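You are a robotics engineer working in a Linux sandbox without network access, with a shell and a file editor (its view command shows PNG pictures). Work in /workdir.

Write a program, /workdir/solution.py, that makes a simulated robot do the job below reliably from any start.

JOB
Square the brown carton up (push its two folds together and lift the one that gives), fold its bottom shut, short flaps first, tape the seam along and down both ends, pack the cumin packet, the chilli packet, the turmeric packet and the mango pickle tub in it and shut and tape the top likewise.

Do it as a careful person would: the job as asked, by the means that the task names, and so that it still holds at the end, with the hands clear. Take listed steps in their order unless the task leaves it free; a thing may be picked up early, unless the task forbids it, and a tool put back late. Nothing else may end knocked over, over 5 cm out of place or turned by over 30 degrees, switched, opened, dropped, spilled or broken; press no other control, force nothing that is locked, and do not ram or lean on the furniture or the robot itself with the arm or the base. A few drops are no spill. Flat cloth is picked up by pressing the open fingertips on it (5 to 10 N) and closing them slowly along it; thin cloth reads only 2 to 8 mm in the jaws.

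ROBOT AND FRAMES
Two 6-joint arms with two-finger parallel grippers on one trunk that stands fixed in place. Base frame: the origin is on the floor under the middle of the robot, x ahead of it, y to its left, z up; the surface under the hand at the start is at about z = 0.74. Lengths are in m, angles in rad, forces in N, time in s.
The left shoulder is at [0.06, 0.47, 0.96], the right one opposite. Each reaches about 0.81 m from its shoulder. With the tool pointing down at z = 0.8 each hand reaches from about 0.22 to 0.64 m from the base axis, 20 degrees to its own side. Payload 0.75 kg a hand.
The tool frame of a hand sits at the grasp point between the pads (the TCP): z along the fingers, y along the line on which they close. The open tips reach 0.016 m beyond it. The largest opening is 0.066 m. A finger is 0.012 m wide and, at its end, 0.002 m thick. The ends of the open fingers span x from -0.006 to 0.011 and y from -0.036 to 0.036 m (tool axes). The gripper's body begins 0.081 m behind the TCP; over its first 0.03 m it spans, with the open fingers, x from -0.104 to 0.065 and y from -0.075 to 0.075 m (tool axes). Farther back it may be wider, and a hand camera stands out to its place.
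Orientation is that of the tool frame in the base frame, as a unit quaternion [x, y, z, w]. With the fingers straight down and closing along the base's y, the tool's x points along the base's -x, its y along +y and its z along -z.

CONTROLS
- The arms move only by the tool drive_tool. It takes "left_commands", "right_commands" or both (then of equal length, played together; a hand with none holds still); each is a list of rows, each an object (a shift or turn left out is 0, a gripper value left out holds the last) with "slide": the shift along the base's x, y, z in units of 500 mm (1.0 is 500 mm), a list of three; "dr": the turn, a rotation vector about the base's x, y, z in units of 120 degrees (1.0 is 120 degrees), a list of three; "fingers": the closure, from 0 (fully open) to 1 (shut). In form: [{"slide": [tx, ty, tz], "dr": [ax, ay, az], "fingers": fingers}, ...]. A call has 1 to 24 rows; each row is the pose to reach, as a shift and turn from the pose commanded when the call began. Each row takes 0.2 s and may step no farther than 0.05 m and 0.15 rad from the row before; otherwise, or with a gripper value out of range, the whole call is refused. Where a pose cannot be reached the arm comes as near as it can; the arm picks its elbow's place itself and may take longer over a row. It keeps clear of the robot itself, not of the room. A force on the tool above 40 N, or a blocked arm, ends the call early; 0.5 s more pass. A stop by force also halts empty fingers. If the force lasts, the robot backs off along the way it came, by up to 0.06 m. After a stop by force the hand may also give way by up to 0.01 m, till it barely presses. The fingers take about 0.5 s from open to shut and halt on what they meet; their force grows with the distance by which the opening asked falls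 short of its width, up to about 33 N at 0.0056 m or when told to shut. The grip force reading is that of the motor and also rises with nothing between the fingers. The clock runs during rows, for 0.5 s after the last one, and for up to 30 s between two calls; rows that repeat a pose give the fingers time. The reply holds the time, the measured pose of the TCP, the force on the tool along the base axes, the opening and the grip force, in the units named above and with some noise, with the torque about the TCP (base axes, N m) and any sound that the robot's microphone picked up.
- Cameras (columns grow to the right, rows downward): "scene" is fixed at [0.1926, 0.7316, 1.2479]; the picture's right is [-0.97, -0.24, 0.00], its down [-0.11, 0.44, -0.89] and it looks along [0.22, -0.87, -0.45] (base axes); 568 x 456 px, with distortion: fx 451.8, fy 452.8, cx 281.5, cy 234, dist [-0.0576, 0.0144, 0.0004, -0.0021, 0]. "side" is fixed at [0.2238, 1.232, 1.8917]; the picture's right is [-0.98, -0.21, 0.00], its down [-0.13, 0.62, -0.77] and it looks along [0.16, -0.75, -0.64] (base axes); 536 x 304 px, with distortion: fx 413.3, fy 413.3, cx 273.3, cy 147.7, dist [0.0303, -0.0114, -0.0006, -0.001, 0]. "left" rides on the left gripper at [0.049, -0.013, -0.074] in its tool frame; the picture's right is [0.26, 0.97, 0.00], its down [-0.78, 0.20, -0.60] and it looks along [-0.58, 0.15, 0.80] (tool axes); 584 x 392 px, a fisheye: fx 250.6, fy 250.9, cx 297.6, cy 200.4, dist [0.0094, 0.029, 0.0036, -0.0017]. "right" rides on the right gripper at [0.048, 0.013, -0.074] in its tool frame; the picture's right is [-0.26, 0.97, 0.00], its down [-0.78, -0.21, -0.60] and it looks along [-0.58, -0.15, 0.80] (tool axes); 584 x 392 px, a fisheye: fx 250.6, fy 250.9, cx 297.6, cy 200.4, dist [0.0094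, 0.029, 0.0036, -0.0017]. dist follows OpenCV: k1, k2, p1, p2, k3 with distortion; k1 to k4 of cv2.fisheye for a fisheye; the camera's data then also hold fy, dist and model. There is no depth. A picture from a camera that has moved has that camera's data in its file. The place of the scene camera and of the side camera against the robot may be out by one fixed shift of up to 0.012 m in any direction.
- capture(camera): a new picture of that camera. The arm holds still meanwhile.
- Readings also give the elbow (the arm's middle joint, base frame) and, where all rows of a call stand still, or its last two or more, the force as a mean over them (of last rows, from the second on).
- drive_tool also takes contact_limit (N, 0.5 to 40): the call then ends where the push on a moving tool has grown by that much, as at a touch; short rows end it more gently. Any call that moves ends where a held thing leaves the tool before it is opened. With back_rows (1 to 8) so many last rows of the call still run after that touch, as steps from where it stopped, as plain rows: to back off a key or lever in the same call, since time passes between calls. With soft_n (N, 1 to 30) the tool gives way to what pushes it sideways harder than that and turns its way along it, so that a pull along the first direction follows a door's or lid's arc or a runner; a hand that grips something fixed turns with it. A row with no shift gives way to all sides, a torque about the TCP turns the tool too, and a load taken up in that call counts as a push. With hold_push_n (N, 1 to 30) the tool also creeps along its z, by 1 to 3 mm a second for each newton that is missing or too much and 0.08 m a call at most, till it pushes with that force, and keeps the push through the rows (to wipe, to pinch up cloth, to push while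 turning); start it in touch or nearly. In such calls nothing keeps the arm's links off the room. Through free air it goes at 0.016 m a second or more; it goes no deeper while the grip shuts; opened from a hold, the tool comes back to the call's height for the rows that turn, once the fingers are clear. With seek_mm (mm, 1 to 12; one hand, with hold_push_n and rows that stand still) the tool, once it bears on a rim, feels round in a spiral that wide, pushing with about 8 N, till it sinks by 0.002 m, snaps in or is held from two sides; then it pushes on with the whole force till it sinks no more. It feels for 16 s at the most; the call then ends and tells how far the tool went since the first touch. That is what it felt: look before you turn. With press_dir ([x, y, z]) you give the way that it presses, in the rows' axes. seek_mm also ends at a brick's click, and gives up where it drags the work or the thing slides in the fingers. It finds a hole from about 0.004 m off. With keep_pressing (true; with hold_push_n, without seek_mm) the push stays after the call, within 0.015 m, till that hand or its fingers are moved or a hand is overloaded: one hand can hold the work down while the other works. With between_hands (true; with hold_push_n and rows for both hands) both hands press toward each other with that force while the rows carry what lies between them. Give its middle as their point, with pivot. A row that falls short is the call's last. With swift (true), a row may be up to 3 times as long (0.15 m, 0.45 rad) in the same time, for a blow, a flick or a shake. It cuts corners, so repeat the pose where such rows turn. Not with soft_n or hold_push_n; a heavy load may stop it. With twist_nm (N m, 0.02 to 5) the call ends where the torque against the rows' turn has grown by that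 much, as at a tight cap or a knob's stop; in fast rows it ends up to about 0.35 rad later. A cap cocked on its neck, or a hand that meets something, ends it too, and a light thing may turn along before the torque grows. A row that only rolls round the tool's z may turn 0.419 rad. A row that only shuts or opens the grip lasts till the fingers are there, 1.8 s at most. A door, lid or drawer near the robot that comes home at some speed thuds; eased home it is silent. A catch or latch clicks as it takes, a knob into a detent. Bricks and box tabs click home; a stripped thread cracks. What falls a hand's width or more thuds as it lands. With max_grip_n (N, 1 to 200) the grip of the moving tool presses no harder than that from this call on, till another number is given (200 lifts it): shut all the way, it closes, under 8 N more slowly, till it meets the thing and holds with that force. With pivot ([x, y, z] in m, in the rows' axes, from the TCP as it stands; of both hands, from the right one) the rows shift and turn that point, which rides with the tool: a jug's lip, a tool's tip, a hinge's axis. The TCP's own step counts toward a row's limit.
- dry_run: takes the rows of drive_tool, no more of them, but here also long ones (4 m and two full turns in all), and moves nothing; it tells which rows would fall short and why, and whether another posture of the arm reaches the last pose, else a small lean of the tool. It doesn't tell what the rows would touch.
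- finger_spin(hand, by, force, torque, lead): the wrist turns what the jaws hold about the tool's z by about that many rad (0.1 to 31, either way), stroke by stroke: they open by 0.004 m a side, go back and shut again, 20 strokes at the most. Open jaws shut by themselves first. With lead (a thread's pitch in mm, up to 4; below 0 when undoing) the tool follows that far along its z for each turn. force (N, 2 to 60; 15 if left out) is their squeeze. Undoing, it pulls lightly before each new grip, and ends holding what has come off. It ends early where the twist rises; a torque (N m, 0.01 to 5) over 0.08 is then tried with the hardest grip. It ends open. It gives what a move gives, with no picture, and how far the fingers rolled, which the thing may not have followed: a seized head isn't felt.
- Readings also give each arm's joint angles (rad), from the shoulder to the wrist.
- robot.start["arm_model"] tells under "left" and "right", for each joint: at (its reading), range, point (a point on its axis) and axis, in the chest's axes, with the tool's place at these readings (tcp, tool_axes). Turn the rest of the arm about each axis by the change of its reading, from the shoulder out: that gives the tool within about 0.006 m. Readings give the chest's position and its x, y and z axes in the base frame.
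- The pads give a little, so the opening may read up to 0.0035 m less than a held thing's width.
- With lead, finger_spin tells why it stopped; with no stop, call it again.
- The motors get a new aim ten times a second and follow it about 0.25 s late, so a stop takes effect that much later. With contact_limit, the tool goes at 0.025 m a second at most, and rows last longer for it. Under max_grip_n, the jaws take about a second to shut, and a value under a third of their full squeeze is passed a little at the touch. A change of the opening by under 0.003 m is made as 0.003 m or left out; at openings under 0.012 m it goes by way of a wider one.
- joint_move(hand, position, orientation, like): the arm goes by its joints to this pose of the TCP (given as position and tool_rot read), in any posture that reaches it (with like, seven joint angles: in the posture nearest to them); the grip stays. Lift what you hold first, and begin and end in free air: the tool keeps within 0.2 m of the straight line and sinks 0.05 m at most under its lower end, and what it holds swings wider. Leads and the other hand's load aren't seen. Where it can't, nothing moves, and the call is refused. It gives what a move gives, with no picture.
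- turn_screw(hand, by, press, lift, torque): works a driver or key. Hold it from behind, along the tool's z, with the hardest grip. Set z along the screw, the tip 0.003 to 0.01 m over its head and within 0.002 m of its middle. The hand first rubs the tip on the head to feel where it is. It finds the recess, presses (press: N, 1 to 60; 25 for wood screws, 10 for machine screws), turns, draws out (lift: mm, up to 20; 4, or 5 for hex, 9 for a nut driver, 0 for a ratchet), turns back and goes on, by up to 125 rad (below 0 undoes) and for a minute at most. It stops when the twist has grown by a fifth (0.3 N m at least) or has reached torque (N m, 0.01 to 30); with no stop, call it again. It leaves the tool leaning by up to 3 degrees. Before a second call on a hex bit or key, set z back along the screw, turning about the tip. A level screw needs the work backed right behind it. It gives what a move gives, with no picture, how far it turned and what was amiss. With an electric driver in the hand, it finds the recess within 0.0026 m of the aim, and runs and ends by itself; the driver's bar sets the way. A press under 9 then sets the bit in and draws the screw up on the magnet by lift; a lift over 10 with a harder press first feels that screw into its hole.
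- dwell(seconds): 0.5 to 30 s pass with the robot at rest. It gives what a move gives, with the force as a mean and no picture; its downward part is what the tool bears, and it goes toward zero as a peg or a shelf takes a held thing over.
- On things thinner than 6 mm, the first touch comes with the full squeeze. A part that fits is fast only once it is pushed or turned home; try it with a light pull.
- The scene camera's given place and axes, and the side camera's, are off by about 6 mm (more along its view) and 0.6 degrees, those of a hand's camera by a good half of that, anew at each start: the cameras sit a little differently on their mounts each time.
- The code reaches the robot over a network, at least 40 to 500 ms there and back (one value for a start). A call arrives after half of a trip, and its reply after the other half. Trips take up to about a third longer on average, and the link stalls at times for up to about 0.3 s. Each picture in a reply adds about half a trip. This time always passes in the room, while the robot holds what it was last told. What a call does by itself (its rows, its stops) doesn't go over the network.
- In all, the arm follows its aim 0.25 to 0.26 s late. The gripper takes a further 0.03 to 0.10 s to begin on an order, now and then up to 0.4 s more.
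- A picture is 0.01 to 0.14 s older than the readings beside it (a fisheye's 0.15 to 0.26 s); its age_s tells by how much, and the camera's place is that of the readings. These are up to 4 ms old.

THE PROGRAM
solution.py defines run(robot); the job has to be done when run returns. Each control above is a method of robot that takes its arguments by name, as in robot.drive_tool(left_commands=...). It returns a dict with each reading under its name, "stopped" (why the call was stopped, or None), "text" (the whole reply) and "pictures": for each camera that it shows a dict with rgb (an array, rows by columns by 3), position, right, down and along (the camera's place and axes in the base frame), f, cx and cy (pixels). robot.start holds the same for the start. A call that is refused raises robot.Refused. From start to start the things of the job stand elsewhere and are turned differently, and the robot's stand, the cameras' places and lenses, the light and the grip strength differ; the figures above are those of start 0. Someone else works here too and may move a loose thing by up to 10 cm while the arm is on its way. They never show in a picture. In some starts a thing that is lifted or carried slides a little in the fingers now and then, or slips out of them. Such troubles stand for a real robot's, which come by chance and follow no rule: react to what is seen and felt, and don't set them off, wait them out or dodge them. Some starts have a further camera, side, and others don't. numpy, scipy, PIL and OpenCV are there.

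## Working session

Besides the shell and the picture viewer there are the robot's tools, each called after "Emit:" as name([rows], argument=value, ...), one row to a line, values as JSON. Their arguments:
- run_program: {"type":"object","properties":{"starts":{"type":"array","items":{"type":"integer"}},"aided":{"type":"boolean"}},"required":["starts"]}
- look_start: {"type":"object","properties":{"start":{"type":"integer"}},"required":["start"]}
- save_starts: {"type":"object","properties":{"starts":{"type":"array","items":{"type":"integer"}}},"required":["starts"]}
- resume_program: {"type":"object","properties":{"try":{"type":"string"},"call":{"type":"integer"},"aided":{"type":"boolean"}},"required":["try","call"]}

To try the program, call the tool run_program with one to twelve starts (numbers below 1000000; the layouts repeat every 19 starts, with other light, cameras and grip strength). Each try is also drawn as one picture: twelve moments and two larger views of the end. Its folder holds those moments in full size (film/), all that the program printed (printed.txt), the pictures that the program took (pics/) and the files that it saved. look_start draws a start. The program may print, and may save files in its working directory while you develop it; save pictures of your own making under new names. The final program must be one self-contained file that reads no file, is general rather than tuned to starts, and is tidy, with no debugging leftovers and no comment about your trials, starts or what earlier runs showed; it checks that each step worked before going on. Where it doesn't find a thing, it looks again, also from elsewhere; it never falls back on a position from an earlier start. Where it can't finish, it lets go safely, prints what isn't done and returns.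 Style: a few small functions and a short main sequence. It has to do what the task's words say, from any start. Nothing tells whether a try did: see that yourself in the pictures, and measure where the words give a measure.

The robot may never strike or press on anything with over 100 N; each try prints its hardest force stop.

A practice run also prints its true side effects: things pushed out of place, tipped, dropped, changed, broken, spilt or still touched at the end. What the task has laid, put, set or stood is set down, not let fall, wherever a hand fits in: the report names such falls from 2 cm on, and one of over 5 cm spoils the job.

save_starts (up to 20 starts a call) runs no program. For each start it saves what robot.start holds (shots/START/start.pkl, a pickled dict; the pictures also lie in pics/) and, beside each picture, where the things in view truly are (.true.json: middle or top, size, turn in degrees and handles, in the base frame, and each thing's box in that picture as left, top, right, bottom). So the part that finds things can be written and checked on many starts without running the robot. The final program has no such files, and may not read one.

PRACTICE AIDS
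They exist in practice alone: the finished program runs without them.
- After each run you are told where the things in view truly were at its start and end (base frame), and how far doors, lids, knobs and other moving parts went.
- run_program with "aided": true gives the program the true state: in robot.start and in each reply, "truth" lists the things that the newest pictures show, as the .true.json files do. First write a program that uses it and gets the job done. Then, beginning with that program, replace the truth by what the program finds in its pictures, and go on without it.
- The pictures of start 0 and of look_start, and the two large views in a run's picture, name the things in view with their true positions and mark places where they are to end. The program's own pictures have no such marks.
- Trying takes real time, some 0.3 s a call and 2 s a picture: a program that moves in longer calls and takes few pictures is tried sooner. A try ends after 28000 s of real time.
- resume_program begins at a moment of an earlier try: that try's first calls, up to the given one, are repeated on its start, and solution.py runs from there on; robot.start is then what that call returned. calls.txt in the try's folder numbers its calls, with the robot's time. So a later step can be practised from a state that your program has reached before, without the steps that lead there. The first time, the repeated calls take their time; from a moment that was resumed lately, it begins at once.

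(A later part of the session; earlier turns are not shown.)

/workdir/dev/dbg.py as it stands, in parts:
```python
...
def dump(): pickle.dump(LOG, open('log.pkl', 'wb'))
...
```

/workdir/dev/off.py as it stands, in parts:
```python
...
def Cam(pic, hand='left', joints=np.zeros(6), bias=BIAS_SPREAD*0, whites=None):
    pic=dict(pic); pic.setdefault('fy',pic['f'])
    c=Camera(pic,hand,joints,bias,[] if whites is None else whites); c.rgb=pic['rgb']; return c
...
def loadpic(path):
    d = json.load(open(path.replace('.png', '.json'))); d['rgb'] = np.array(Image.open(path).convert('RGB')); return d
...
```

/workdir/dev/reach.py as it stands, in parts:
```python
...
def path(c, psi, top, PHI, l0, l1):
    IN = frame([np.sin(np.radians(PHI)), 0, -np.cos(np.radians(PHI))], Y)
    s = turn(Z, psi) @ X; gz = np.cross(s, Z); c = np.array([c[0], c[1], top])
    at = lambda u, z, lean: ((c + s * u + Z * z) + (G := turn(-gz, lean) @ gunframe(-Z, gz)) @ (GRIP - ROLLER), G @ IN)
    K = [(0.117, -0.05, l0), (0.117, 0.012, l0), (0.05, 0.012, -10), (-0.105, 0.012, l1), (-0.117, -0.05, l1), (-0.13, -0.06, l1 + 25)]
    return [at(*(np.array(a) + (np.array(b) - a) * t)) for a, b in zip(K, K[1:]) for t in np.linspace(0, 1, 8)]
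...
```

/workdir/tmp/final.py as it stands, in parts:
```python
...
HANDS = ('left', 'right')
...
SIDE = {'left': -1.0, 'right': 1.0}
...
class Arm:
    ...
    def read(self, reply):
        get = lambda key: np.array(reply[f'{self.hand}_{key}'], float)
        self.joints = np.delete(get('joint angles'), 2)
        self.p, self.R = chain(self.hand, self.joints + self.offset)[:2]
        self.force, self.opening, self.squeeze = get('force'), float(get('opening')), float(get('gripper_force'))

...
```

View /workdir/tmp/m.png

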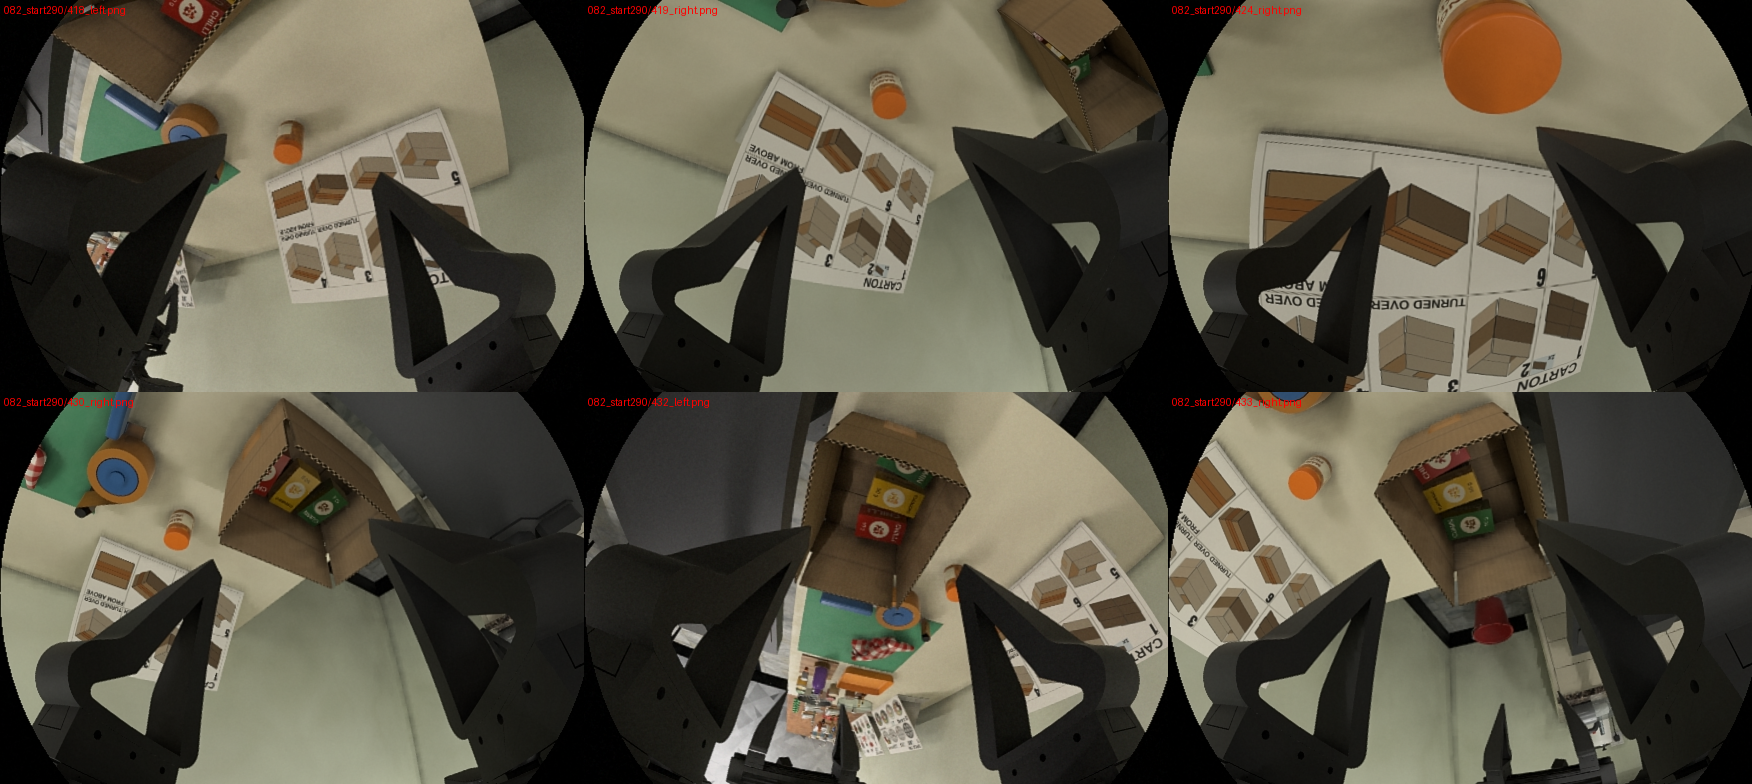

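```bash
cd /workdir && sed -n '1,86p' src/20_camera.py; cat dev/off.py; cat dev/inbox.py | head -40
```

```text
# ---------------------------------------------------------------- pictures

class Camera:
    """A picture of a hand's fisheye camera; tint holds how much warmer and greener than the table each pixel is.

    whites collects the table's colour in all pictures of this camera."""

    def __init__(self, picture, hand, joints, bias, whites):
        self.hand, self.joints = hand, joints
        axes = Rotation.from_matrix(np.column_stack([picture[k] for k in ('right', 'down', 'along')])).as_matrix()
        p, R = chain(hand, joints)[:2]
        self.mount = R.T @ (picture['position'] - p), R.T @ axes
        self.p, self.R = self.pose(bias)
        self.f, self.centre = np.array([picture['f'], picture['fy']]), np.array([picture['cx'], picture['cy']])
        self.lens = [*picture['dist'][::-1], 1]
        smooth = cv2.GaussianBlur(picture['rgb'].astype(np.float32), (0, 0), 0.7)
        self.light, tint = smooth.max(2), np.log(smooth + 4) @ [[1, -1], [0, 2], [-1, -1]] - 0.14
        table = self.sample(np.dstack([tint, self.light]), grid((0.23, 0.68), (-0.2, 0.35), TABLE, 0.01)).reshape(-1, 3)
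        bare = table[(table[:, 2] > 50) & (np.abs(table[:, :2]) < [0.25, 0.15]).all(1), :2]
        if len(bare) > 100:
            whites.append(np.median(bare[bare[:, 0] < np.percentile(bare[:, 0], 20) + 0.08], 0))
        self.tint = tint - np.median(whites or [0], 0)

    def pose(self, bias):
        own = bias[BIAS[self.hand]]
        p, R = chain(self.hand, self.joints + own[6:])[:2]
        return p + R @ (self.mount[0] + own[:3]), R @ rotmat(own[3:6]) @ self.mount[1]

    def slack(self, bias):
        """How the camera shifts and turns with each of the errors."""
        p, R = self.pose(bias)
        poses = [self.pose(bias + step) for step in 1e-5 * np.eye(len(bias))]
        return np.array([[*(q - p), *rotvec(Q @ R.T)] for q, Q in poses]).T / 1e-5

    def project(self, points):
        local = (np.asarray(points, float) - self.p) @ self.R
        r = np.hypot(local[..., 0], local[..., 1]) + 1e-12
        angle = np.arctan2(r, local[..., 2])
        return local[..., :2] * (angle * np.polyval(self.lens, np.minimum(angle ** 2, 3)) / r)[..., None] * self.f + self.centre

    def sample(self, image, points):
        """What an image holds where a list or grid of points shows; zero beyond its border."""
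        pixels = self.project(points).astype(np.float32)
        values = cv2.remap(np.float32(image), pixels.reshape(-1, pixels.shape[-2], 2), None, cv2.INTER_LINEAR)
        return values.reshape(pixels.shape[:-1] + image.shape[2:])


def grid(x, y, z, step):
    return np.stack(np.broadcast_arrays(np.arange(*x, step), np.arange(*y, step)[:, None], z), -1)


class Outline:
    """The patches of one tint in a picture and their border; dark pixels, such as the fingers, tell nothing."""

    def __init__(self, camera, tint, convex=False):
        low, high = np.transpose(tint)
        likeness = np.minimum(np.minimum(camera.tint - low, high - camera.tint).min(2) / 0.15, (camera.light - 14) / 8)
        inside = cv2.medianBlur(np.uint8(likeness > 0), 3)
        for border in cv2.findContours(inside, cv2.RETR_EXTERNAL, cv2.CHAIN_APPROX_SIMPLE)[0]:
            cv2.fillPoly(inside, [cv2.convexHull(border) if convex else border], 1)
        self.camera, self.vote = camera, np.where(inside, 1, np.where(camera.light > 48, -1, 0))
        self.clear = cv2.erode(np.uint8(self.vote != 0), np.ones((7, 7), np.uint8), borderValue=0)
        rows, columns = np.nonzero(inside & self.clear > cv2.erode(inside, np.ones((3, 3), np.uint8)))
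        soft = cv2.GaussianBlur(np.clip(likeness, -1, 1), (0, 0), 1.2)
        slope = np.column_stack([cv2.Sobel(soft, cv2.CV_64F, *d)[rows, columns] / 8 for d in ((1, 0), (0, 1))])
        steep = np.linalg.norm(slope, axis=1)
        keep = steep > 0.1
        self.normals = -slope[keep] / steep[keep, None]
        beyond = np.clip(soft[rows, columns][keep] / steep[keep], -1.5, 1.5)
        self.points = np.column_stack([columns, rows])[keep] + self.normals * beyond[:, None]

    def match(self, pixels, normals, gate):
        """For each pixel the nearest border point that faces the same way, and whether it lies within the gate."""
        if not len(self.points):
            return pixels, np.zeros(len(pixels), bool)
        far, index = cKDTree(np.hstack([self.points, self.normals * gate * 2])).query(np.hstack([pixels, normals * gate * 2]))
        return self.points[index], far < gate


# ---------------------------------------------------------------- fitting shapes made of blocks

# How far a camera may be from its reckoned pose: in a view from afar, and where a thing is to be found against the hand itself.
WOBBLE = np.repeat([0.0012, 0.004], 3)
CLOSE = np.array([1e-5, 1e-5, 0.005, 4e-5, 4e-5, 4e-5])


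import sys, glob, json, pickle, os
from PIL import Image
for _f in sorted(glob.glob('/workdir/src/[0-8]*.py')): exec(compile(open(_f).read(),_f,'exec'))
def Cam(pic, hand='left', joints=np.zeros(6), bias=BIAS_SPREAD*0, whites=None):
    pic=dict(pic); pic.setdefault('fy',pic['f'])
    c=Camera(pic,hand,joints,bias,[] if whites is None else whites); c.rgb=pic['rgb']; return c
class R0:
    def __init__(s): s.bias, s.certainty = np.zeros(24), np.diag(BIAS_SPREAD ** -2.0)
    def calibrate(s, b, c): s.bias, s.certainty = b, c
def cams(run, bias=None):
    out = []; W = {h: [] for h in HANDS}
    for e in log(run):
        if 'left_position' in e['o']: last = e['o']
        if e['cam'] in HANDS:
            b = bias if bias is not None else e['bias'][:24] if e.get('bias') is not None else BIAS_SPREAD*0
            out.append(Cam(e['pic'], e['cam'], np.delete(last[e['cam'] + '_joint angles'], 2), b, W[e['cam']])); out[-1].n=e['n']; out[-1].e=e
    return out
def startcams(s):
    S=pickle.load(open(f'/workdir/shots/{s}/start.pkl','rb')); return [Cam(S['pictures'][h],h,np.delete(S[h+'_joint angles'],2)) for h in HANDS]
def overlay(cam, B, scale=0.7, ol=None, gain=1.3):
    im=draw(cam,[],scale,gain=gain)
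    if ol is not None:
        for a in ol.points: cv2.circle(im,tuple(np.int32(a*scale)),0,(0,255,255),-1)
    i,sp,n=silhouette(B,cam.p)
    for a in cam.project(np.einsum('nij,nj->ni',B[i],sp)): cv2.circle(im,tuple(np.int32(np.clip(a*scale,-999,999))),1,(255,0,255),-1)
    return im
def all_things(): return [Packet(n+' packet') for n in ('cumin','chilli','turmeric')]+[Tub('mango pickle tub'),Gun()]
def true_pose(T,th):
    if isinstance(th,LyingCarton): o,y=flat_truth(T); return np.array([*o[:2],y])
    t=T.get('blue tape gun' if th.name=='tape gun' else th.name)
    if t is None: return np.zeros(3)
    return np.array([*t['centre'][:2],t['yaw']+90*('packet' in th.name)])
def perr(th,tp):
    d=(th.yaw-tp[2]+90)%180-90 if 'gun' not in th.name else (th.yaw-tp[2]+180)%360-180
    return f"{(th.middle[0]-tp[0])*1000:.0f},{(th.middle[1]-tp[1])*1000:.0f},{d*('tub' not in th.name):.1f}"
np.set_printoptions(linewidth=200,suppress=True,precision=4)
def r3(x, n=3): return np.round(np.asarray(x, float), n).tolist()
def loadpic(path):
    d = json.load(open(path.replace('.png', '.json'))); d['rgb'] = np.array(Image.open(path).convert('RGB')); return d
def draw(cam, segs, scale=1.5, col=(255, 0, 255), img=None, gain=1.0):
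    if img is None:
        img = cv2.resize(np.clip(cam.rgb * gain, 0, 255).astype(np.uint8), None, fx=scale, fy=scale, interpolation=cv2.INTER_CUBIC)
    for a, b in segs:
        P = np.linspace(a, b, 16); uv = (cam.project(P) + 0.5) * scale - 0.5
        if np.abs(uv).max() < 1e4: cv2.polylines(img, [np.round(uv * 16).astype(np.int32)], False, col, 1, cv2.LINE_AA, 4)
    return img
def sheet(imgs, out, cols=3):
    H = max(i.shape[0] for i in imgs); W = max(i.shape[1] for i in imgs); rows = (len(imgs) + cols - 1) // cols
    m = np.zeros((H * rows, W * cols, 3), np.uint8)
    for k, i in enumerate(imgs): m[(k // cols) * H:(k // cols) * H + i.shape[0], (k % cols) * W:(k % cols) * W + i.shape[1]] = i
    Image.fromarray(m).save(out)
def loop(P): return [(P[i], P[(i + 1) % len(P)]) for i in range(len(P))]
def lastrun(): return sorted(glob.glob('/workdir/runs/*'))[-1]
def rectify(cam, o, ex, ey, xr, yr, res=0.0004, gain=1.0, grid=0.02):
    xs = np.arange(xr[0], xr[1], res); ys = np.arange(yr[0], yr[1], res)
    X = np.asarray(o) + xs[None, :, None] * np.asarray(ex) + ys[:, None, None] * np.asarray(ey)
    uv = cam.project(X).astype(np.float32)
    im = cv2.remap(np.clip(cam.rgb * gain, 0, 255).astype(np.uint8), uv[..., 0], uv[..., 1], cv2.INTER_CUBIC)
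    if grid:
        ov = im.copy()
        for g in np.arange(np.ceil(xr[0] / grid), xr[1] / grid):
            i = int(round((g * grid - xr[0]) / res)); cv2.line(ov, (i, 0), (i, len(ys)), (255, 0, 0), 1)
        for g in np.arange(np.ceil(yr[0] / grid), yr[1] / grid):
            i = int(round((g * grid - yr[0]) / res)); cv2.line(ov, (0, i), (len(xs), i), (255, 0, 0), 1)
        im = cv2.addWeighted(im, 0.7, ov, 0.3, 0)
        for g in np.arange(np.ceil(xr[0] / grid), xr[1] / grid):
            cv2.putText(im, f'{g*grid*1000:.0f}', (int((g * grid - xr[0]) / res) + 1, 10), 0, 0.35, (255, 255, 0), 1)
        for g in np.arange(np.ceil(yr[0] / grid), yr[1] / grid):
            cv2.putText(im, f'{g*grid*1000:.0f}', (1, int((g * grid - yr[0]) / res) - 1), 0, 0.35, (255, 255, 0), 1)
    return im
def plot(series, w=260, h=200, title='', rng=None):
    im = np.full((h, w, 3), 255, np.uint8); A = np.vstack([np.c_[x, y] for x, y in series])
    lo, hi = (A.min(0), A.max(0)) if rng is None else (np.array(rng[0]), np.array(rng[1]))
    T = lambda P: ((P - lo) / (hi - lo + 1e-9) * [w - 20, -(h - 30)] + [10, h - 10]).astype(np.int32)
    cv2.line(im, tuple(T(np.array([lo[0], 0]))), tuple(T(np.array([hi[0], 0]))), (200, 200, 200))
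    for (x, y), c in zip(series, [(255, 0, 0), (0, 150, 0), (0, 0, 255), (200, 120, 0), (150, 0, 150), (0, 150, 150)] * 5):
        P = T(np.c_[x, y]); cv2.polylines(im, [P], False, c, 1, cv2.LINE_AA)
        for p in P: cv2.circle(im, tuple(p), 1, c, -1)
    cv2.putText(im, f'{title} y {lo[1]:.3g}..{hi[1]:.3g}', (2, 12), 0, 0.4, (0, 0, 0), 1)
    return im

def log(run=None): return pickle.load(open((run or lastrun())+'/log.pkl','rb'))
def shots(run=None, out='/workdir/tmp/a.png', cols=3, scale=0.9, sel=None, cams=None, gain=1.4):
    P=[e for e in log(run) if e['cam'] and (cams is None or e['cam'] in cams)]
    if sel is not None: P=[P[i] for i in sel] if not isinstance(sel,slice) else P[sel]
    ims=[]
    for e in P:
        im=draw(Cam(e['pic']),[],scale,gain=gain); cv2.putText(im,f"#{e['n']} {e['cam']}",(4,14),0,0.5,(255,255,0),1); ims.append(im)
    sheet(ims,out,cols)
def truth(s):
    T = {}
    for f in glob.glob(f'/workdir/shots/{s}/pics/*.true.json'): T.update({t['name'].replace('brown carton ', ''): t for t in json.load(open(f))['things']})
    return T
def flat_truth(T):
    t = T['inside']
    yaw = t['yaw'] + 90
    return np.array(t['top']) * [1, 1, 0] + turn(Z, yaw) @ X * 0.0447, yaw
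def replay(run, a=0, b=9999, both=False):
    for e in log(run if '/' in run else glob.glob(f'/workdir/runs/{run}*')[0]):
        if a <= e['n'] <= b and 'state' in e:
            s = f"#{e['n']}"
            for h, d in e['state'].items():
                if both or h + '_commands' in e['kw']: s += f" {h[0].upper()} {r3(d['aim'][0])} e{np.int32(np.round((d['p'] - d['aim'][0]) * 1000)).tolist()} F{np.int32(d['force']).tolist()} o{d['opening'] * 1000:.0f}"
            T = e.get('TRUTH', {}); c = T.get('brown carton')
            if c: s += f" C{c['centre']} {c['yaw']:.0f} {c.get('tilt')}"
            s += ' ' + ' '.join(f"{''.join(w[0] for w in k.split()[:2])}={v['now']:.0f}" for k, v in sorted(T.items()) if 'now' in v and v['n'] == e['n'] and abs(v['now']) > 3.5 and abs(v['now'] - 90) > 3)
            print(s.replace(', ', ','), e['o']['stopped'] or '')

def job_state(run, n):
    e=[e for e in log(run) if e['n']<=n and 'memo' in e][-1]; M=pickle.loads(e['memo']); out={}
    for k,(cls,d) in M['job'].items(): o=object.__new__(globals()[cls]); o.__dict__.update(d); out[k]=o
    r=R0(); r.bias,r.certainty=M['bias']; return r,out
# inbox.py RUN... : true places of the goods in the carton (along, across, z, yaw) after each packing call
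exec(open('/workdir/dev/off.py').read())
for run in sorted(sum([glob.glob(f'/workdir/runs/{a}*') for a in sys.argv[1:] if a[0] == '0'], [])):
    names={int(l.split()[0][1:]): l.split()[2] for l in open(run + '/say.txt') if l[0] == '#'}
    ends=[int(l.split()[0][1:]) for l in open(run+'/note.txt') if 'is_packed True' in l or 'along_inside' in l]
    print(run[-8:])
    for e in log(run):
        if not (e['n'] in ends or '-v' in sys.argv and names.get(e['n']) in ('place','push_aside')): continue
        T=e['TRUTH']; f,b=T['brown carton'],T['back wall']; c=(np.array(f['centre'])+b['centre'])/2
        yaw=(f['yaw']-0)%180; R=turn(Z,yaw); s=f"  #{e['n']} {names.get(e['n'],'')[:5]} box{np.int32(c[:2]*1000).tolist()}"
        if 'state' in e:
            for h in HANDS:
                if h+'_commands' in e['kw']:
                    a=e['state'][h]; l=R.T@(a['p']+a['R']@[0.0025,0,0.016]-c)*1000; s+=f" tip({l[0]:.0f},{-l[1]:.0f},{l[2]+792-740:.0f})o{a['opening']*1000:.0f}"
        for th in all_things()[:4]:
            t=T.get(th.name)
            if t and np.linalg.norm((t['centre']-c)[:2])<0.11 and t['n']>=e['n']-1:
                l=R.T@(t['centre']-c)*1000; s+=f" {th.name[:3]}({l[0]:.0f},{-l[1]:.0f},{t['centre'][2]*1000-740:.0f},{(t['yaw']-yaw+90)%180-90:.0f})"
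        print(s)
```

```bash
cd /workdir && grep -n "VIEWS =" src/*.py; cat > dev/ins2.py <<'E'
exec(open('/workdir/dev/off.py').read())
# collects the looks into the carton, with the table's white of their run
out = []
for run in sorted(sum([glob.glob(f'/workdir/runs/{a}*') for a in sys.argv[1:]], [])):
    for hand in HANDS:
        fs = sorted(glob.glob(f'{run}/pics/*_{hand}.png')); W = []
        want = [np.array([np.cos(np.radians(h)) * np.cos(np.radians(e)), SIDE[hand] * np.sin(np.radians(h)) * np.cos(np.radians(e)), -np.sin(np.radians(e))]) for h, e in ((85, 63), (55, 62))]
        for k, f in enumerate(fs):
            d = json.load(open(f[:-3] + 'json')); n = int(os.path.basename(f)[:3])
            if 'along' not in d: continue
            v = [np.linalg.norm(d['along'] - w) < 0.13 for w in want]; hit = n > 215 and any(v) and d['position'][2] < 1.19
            if k % 3 == 0 or hit:
                c = Cam(loadpic(f), hand, whites=W)
                if hit: out.append((run[-12:], n, hand, v.index(True), c))
for o in out: o[4].tint = np.float16(o[4].tint); o[4].light = np.float16(o[4].light)
pickle.dump(out, open(f'/workdir/tmp/ins_{sys.argv[1]}.pkl', 'wb')); print(len(out))
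E
(timeout 560 python3 dev/ins2.py 082 080 & timeout 560 python3 dev/ins2.py 079 077; wait); ls -la tmp/ins_*
```

```text
src/30_things.py:206:VIEWS = (55, 55), (85, 62), (35, 50)
src/30_things.py:207:CALIBRATION_VIEWS = ((55, 55), (40, 50, 0.3, 35), (60, 50, 0.3, 100), (120, 50, 0.3, 100), (120, 40, 0.37, 35),
0
0
-rw-r--r-- 1 agent agent 5 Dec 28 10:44 tmp/ins_079.pkl
-rw-r--r-- 1 agent agent 5 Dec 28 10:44 tmp/ins_082.pkl
```

```bash
cd /workdir; cat src/70_packing.py; cat dev/ins2.py; cat runs/082_start290/pics/432_left.json
```

```text
# ---------------------------------------------------------------- packing

SLIDING_GRASPS = list(product([0], range(0, 360, 10), range(18, 61, 7), [0], [0]))


def hand_points():
    """Points on the open fingers, the gripper's body, its cameras and the wrist, in tool axes."""
    points = [(x, s * y, 0.016 - d) for d in np.arange(0, 0.09, 0.012) for s in (-1, 1)
              for x in (-0.006 - d / 4, 0.011 + d / 7) for y in (0.033, 0.036 + d / 2)]
    points += product((-0.032, 0.032), np.linspace(-0.075, 0.075, 7), (-0.081, -0.11))
    points += product((-0.104, 0.065), (-0.025, 0, 0.025), (-0.075, -0.1, -0.13))
    return np.array(points + list(product((-0.04, 0.04), (-0.035, 0.035), np.linspace(-0.12, -0.24, 5))))


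def clearance(points, blocks):
    half = np.linalg.norm(blocks[:, :, :3], axis=1)[:, None]
    beyond = np.abs((points - blocks[:, None, :, 3]) @ (blocks[:, :, :3] / half)) - half
    return (np.linalg.norm(np.maximum(beyond, 0), axis=2) + np.minimum(beyond.max(2), 0)).min()


def grasp_pose(thing, grasp, back=0.0, up=0.0):
    """A slanted hand is shifted so that its fingers pass the thing's upper edges with equal room."""
    ahead, heading, lean, roll, skew = grasp
    along = turn(Z, heading + thing.yaw) @ X
    toward, side = turn(Z, skew) @ along, np.cross(Z, along)
    R = turn(toward, roll) @ leaning(toward, lean)
    point = thing.middle + along * ahead + side * (side @ R[:, 2]) * 0.008 + Z * (thing.height - abs(roll) * 0.0002 + up)
    return tip_at(point - R[:, 2] * back, R)


def grasp_cost(thing, hand, grasp, others):
    """Grows with an awkward hand, a stretched arm and a want of room."""
    p, R = grasp_pose(thing, grasp)
    q, before = (joints_for(hand, p - R[:, 2] * back, R, np.array([0, 0, 0, 0, 1.0, 0])) for back in (0, 0.05))
    if min(joint_margin(q), joint_margin(before)) < 0.03 or min(q[4], before[4]) < 0.18:
        return np.inf
    top = np.array(list(product((-1, 0, 1), (-1, 1), [1], [1]))) @ thing.bulk().T
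    forearm = np.linspace(*chain(hand, q)[3][2:4], 10) - Z * 0.035
    points = np.vstack([top, forearm, *[p + (hand_points() - Z * back) @ R.T for back in (0, 0.025, 0.05)]])
    room = clearance(points, np.array([slab((0, 1), (-1, 1), (0.6, TABLE)), *[other.bulk() for other in others]]))
    stretch = np.linalg.norm(p - HAND * R[:, 2] - shoulder(hand))
    awkward = [(grasp[2] - 25) / 12, grasp[3] / 12, grasp[4] / 14]
    tight = [(stretch - 0.55) / 0.015, (0.012 - room) / 0.004, (0.2 - joint_margin(q)) / 0.04, (0.35 - q[4]) / 0.05]
    return np.sum(np.square([*awkward, *np.maximum(tight, 0)])) + 0.2 * abs(q[5])


def plan_grasp(thing, others, grasps, hands=HANDS):
    """The best of the grasps, with its cost and its hand."""
    return min((grasp_cost(thing, hand, grasp, others), hand, grasp) for hand in hands for grasp in grasps)


def approach(rig, thing, hand, grasp):
    """Takes the open hand close to the thing and aims anew from there."""
    park(rig, HANDS[hand == 'left'])
    rig.travel(**{hand: [in_reach(hand, *grasp_pose(thing, grasp, 0.05, 0.17))]}, fingers={hand: 0})
    rig.go(hand, grasp_pose(thing, grasp, 0.05, 0.04), grasp_pose(thing, grasp, 0.05))
    middle, yaw = thing.middle, thing.yaw
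    seen = recognise(rig, thing, [rig.look(hand)], 1.1, wobble=CLOSE)
    if not seen:
        rig.go(hand, in_reach(hand, *grasp_pose(thing, grasp, 0.03, 0.1)))
        seen = recognise(rig, thing, [rig.look(hand)], 1.1)
    if not seen or np.linalg.norm(thing.middle - middle) > 0.025:
        raise Stopped(f'the {thing.name} is not where it was')
    thing.yaw = yaw if isinstance(thing, Tub) else yaw + (thing.yaw - yaw + 90) % 180 - 90


def holds(rig, thing, hand):
    return -0.016 < rig.arm[hand].opening - thing.width < 0.006


def grip(rig, thing, hand, grasp):
    arm = rig.arm[hand]
    rig.go(hand, grasp_pose(thing, grasp, 0.04))
    rig.go(hand, grasp_pose(thing, grasp), step=0.012)
    if arm.p[2] > arm.aim[0][2] + 0.009:
        raise Stopped(f'a finger came down on the {thing.name}')
    rig.go(hand, fingers=1, free=False, max_grip_n=15)
    if not holds(rig, thing, hand):
        raise Stopped(f'the {thing.name} was missed')


def let_go(rig, thing, hand, grasp, up=0.0):
    rig.go(hand, fingers=0, free=False, max_grip_n=200)
    rig.go(hand, grasp_pose(thing, grasp, 0.03, up + 0.02), in_reach(hand, *grasp_pose(thing, grasp, 0.03, 0.2)), free=False)


def plan_slide(thing, others, leftmost):
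    """A hand, and the places and grasps on the way along which it slides the thing to where it can be taken well."""
    def stage(share, first, x, y):
        there = copy(thing)
        there.moved(thing.middle + ([x, y, TABLE] - thing.middle) * share, thing.yaw)
        return there, (0, first[1], first[2] + (25 - first[2]) * share * isinstance(thing, Packet), 0, 0)

    plain, plans = [grasp for grasp in thing.grasps if grasp[2:] == (25, 0, 0)], []
    firsts = [plan_grasp(thing, others, SLIDING_GRASPS, [hand]) for hand in HANDS]
    sideways = np.unique(np.minimum(thing.middle[1] + np.linspace(-0.18, 0.18, 19), leftmost))
    for x, y in product((0.49, 0.51, 0.53, 0.55), sideways):
        after = plan_grasp(stage(1, plain[0], x, y)[0], others, plain)[0] + 15 * np.linalg.norm([x, y, TABLE] - thing.middle)
        for cost, hand, first in firsts if after < 50 else ():
            way = [stage(share, first, x, y) for share in np.linspace(0, 1, 5)]
            plans.append((after + np.mean([grasp_cost(there, hand, grasp, others) for there, grasp in way]), hand, first, x, y))
    cost, hand, *plan = min(plans, default=(np.inf, None))
    if cost == np.inf:
        raise Failed(f'the {thing.name} is out of reach')
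    return hand, lambda share: stage(share, *plan)


def draw_near(rig, thing, others, leftmost):
    """Slides a thing that lies awkwardly: the tub in the grip, a packet under the pressing fingertips."""
    hand, stage = plan_slide(thing, others, leftmost)
    grasp = stage(0)[1]
    approach(rig, thing, hand, grasp)
    way = [stage(share) for share in np.linspace(0, 1, 5)]
    if isinstance(thing, Tub):
        up = 0.0
        grip(rig, thing, hand, grasp)
        rig.go(hand, *[grasp_pose(*step, up=0.004) for step in way], grasp_pose(*way[-1]), free=False, step=0.012)
    else:
        up, pull = thing.size[2] - thing.height + 0.004, unit(way[-1][0].middle - thing.middle) * 3
        rig.go(hand, grasp_pose(thing, grasp, 0, up + 0.015), fingers=0.65)
        rig.go(hand, (*grasp_pose(thing, grasp, 0, up), -Z * 6), free=False, step=0.006)
        rig.go(hand, *[(*grasp_pose(*step, up=up), pull - Z * 6) for step in way[1:]], free=False, step=0.012)
        rig.go(hand, grasp_pose(*way[-1], up=up + 0.025), free=False)
    let_go(rig, way[-1][0], hand, way[-1][1], up)
    thing.moved(way[-1][0].middle, thing.yaw)


def inside(box, hand, along, across, up):
    """The fingertips over the floor of the carton, which stands with its seam across the table; across is away from the robot."""
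    toward = -box.axes[:, 1] * np.sign(across)
    lean = 25 if across > 0 else np.interp(up, [0.15, 0.21], [25, 8])
    return in_reach(hand, *tip_at(box.at(along, -across, 0.0075 - box.rim + up), leaning(toward, lean)))


def place(rig, box, thing, hand, along, across, to_end=False):
    """Lowers the thing between the flaps, sets it on the floor, slides a packet to the far wall and lets go."""
    arm, over, middle, height = rig.arm[hand], partial(inside, box, hand), np.sign(across) * 0.018, thing.height
    rig.go(hand, in_reach(hand, arm.aim[0] * [1, 1, 0] + Z * 1.02, arm.aim[1]))
    rig.travel(**{hand: [over(along / 2, middle, 0.255)]})
    rig.go(hand, over(along / 2, middle, 0.215))
    rig.go(hand, over(along, middle, 0.168), over(along, across, 0.152), over(along, across, 0.07), free=across > 0, step=0.015)
    rig.go(hand, over(along, across, height + 0.012), free=False, step=0.015)
    if arm.p[2] - arm.aim[0][2] + thing.size[2] > 0.078:
        raise Stopped(f'the {thing.name} does not go down')
    rig.go(hand, *[over(along, spot, height + 0.001) for spot in (across, across + 0.01 * (across > 0))], free=False, step=0.005)
    rig.go(hand, fingers=0.05, free=False, max_grip_n=200)
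    if to_end:
        push_aside(rig, hand, over, along, across)
    rig.go(hand, over(0, across * 0.9, 0.1), over(0, across * 0.9, 0.152), over(0, middle, 0.235), free=False)


def push_aside(rig, hand, over, along, across):
    """The fingers go down shut beside the packet and open, so that they push it to the end of the carton."""
    side, near = np.sign(along), across - 0.008
    rig.go(hand, over(along, across, 0.058), free=False)
    rig.go(hand, over(-side * 0.021, near, 0.058), fingers=1)
    rig.go(hand, over(-side * 0.021, near, 0.024), free=False, step=0.01)
    rig.go(hand, over(-side * 0.009, near, 0.024), free=False, step=0.006)
    rig.go(hand, *[over(side * s, near, 0.024) for s in np.linspace(-0.006, 0.015, 8)], fingers=(1, 0), free=False)
    rig.go(hand, over(0, near, 0.043), fingers=0.3, free=False)


def along_inside(rig, box, thing):
    """Looks down into the carton: how far along the seam the thing lies, or nan if it doesn't show."""
    floor = grid((-0.1, 0.1), (-0.07, 0.07), thing.levels[-1] + 0.0075, CELL)
    for view in ((85, 63), (55, 62)):
        seen = [floor[camera.sample(thing.outline(camera).vote, floor @ box.axes.T + box.middle) > 0]
                for camera in survey(rig, box.at(z=-0.05), *view)]
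        if max(map(len, seen)) * CELL ** 2 > 0.0007:
            return np.vstack(seen)[:, 0].mean()
    return np.nan


def carry(rig, box, thing, hand, grasp, spot):
    """Lifts the gripped thing into the carton; if that is stopped, it goes back to where it lay."""
    try:
        rig.go(hand, grasp_pose(thing, grasp, 0, 0.03), step=0.012)
        rig.go(hand, in_reach(hand, *grasp_pose(thing, grasp, 0.03, 0.12)))
        if not holds(rig, thing, hand):
            raise Stopped(f'the {thing.name} slipped')
        place(rig, box, thing, hand, *spot)
    except Failed:
        if rig.arm[hand].shut and holds(rig, thing, hand):
            draw_back(rig, hand, 1.02)
            rig.travel(**{hand: [in_reach(hand, *grasp_pose(thing, grasp, 0, up)) for up in (0.24, 0.12)]})
            rig.go(hand, grasp_pose(thing, grasp, 0, 0.02), grasp_pose(thing, grasp), free=False, step=0.012)
            let_go(rig, thing, hand, grasp)
        raise


def pack(rig, box, thing, goods, gun, spot, leftmost):
    """Puts one thing into the carton at a spot of its floor; the other goods still lie on the table.

    leftmost is as far as the thing may be slid toward the table's edge."""
    others = [box, gun, *goods]
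    for slides_left in (2, 1, 0):
        locate(rig, thing, *goods)
        cost, hand, grasp = plan_grasp(thing, others, thing.grasps)
        if cost < (12, 8, 5)[slides_left]:
            approach(rig, thing, hand, grasp)
            grip(rig, thing, hand, grasp)
            return carry(rig, box, thing, hand, grasp, spot)
        if slides_left:
            draw_near(rig, thing, others, leftmost)
            locate(rig, box)
    raise Stopped(f'the {thing.name} lies too awkwardly')


exec(open('/workdir/dev/off.py').read())
# collects the looks into the carton, with the table's white of their run
out = []
for run in sorted(sum([glob.glob(f'/workdir/runs/{a}*') for a in sys.argv[1:]], [])):
    for hand in HANDS:
        fs = sorted(glob.glob(f'{run}/pics/*_{hand}.png')); W = []
        want = [np.array([np.cos(np.radians(h)) * np.cos(np.radians(e)), SIDE[hand] * np.sin(np.radians(h)) * np.cos(np.radians(e)), -np.sin(np.radians(e))]) for h, e in ((85, 63), (55, 62))]
        for k, f in enumerate(fs):
            d = json.load(open(f[:-3] + 'json')); n = int(os.path.basename(f)[:3])
            if 'along' not in d: continue
            v = [np.linalg.norm(d['along'] - w) < 0.13 for w in want]; hit = n > 215 and any(v) and d['position'][2] < 1.19
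            if k % 3 == 0 or hit:
                c = Cam(loadpic(f), hand, whites=W)
                if hit: out.append((run[-12:], n, hand, v.index(True), c))
for o in out: o[4].tint = np.float16(o[4].tint); o[4].light = np.float16(o[4].light)
pickle.dump(out, open(f'/workdir/tmp/ins_{sys.argv[1]}.pkl', 'wb')); print(len(out))
{"position": [0.2842, 0.1634, 1.1456], "right": [0.9286, 0.3655, -0.0647], "down": [0.2926, -0.6134, 0.7336], "along": [0.2285, -0.7001, -0.6766], "f": 250.6, "cx": 297.6, "cy": 200.4, "fy": 250.9, "dist": [0.0094, 0.029, 0.0036, -0.0017], "model": "fisheye", "age_s": 0.214}
```

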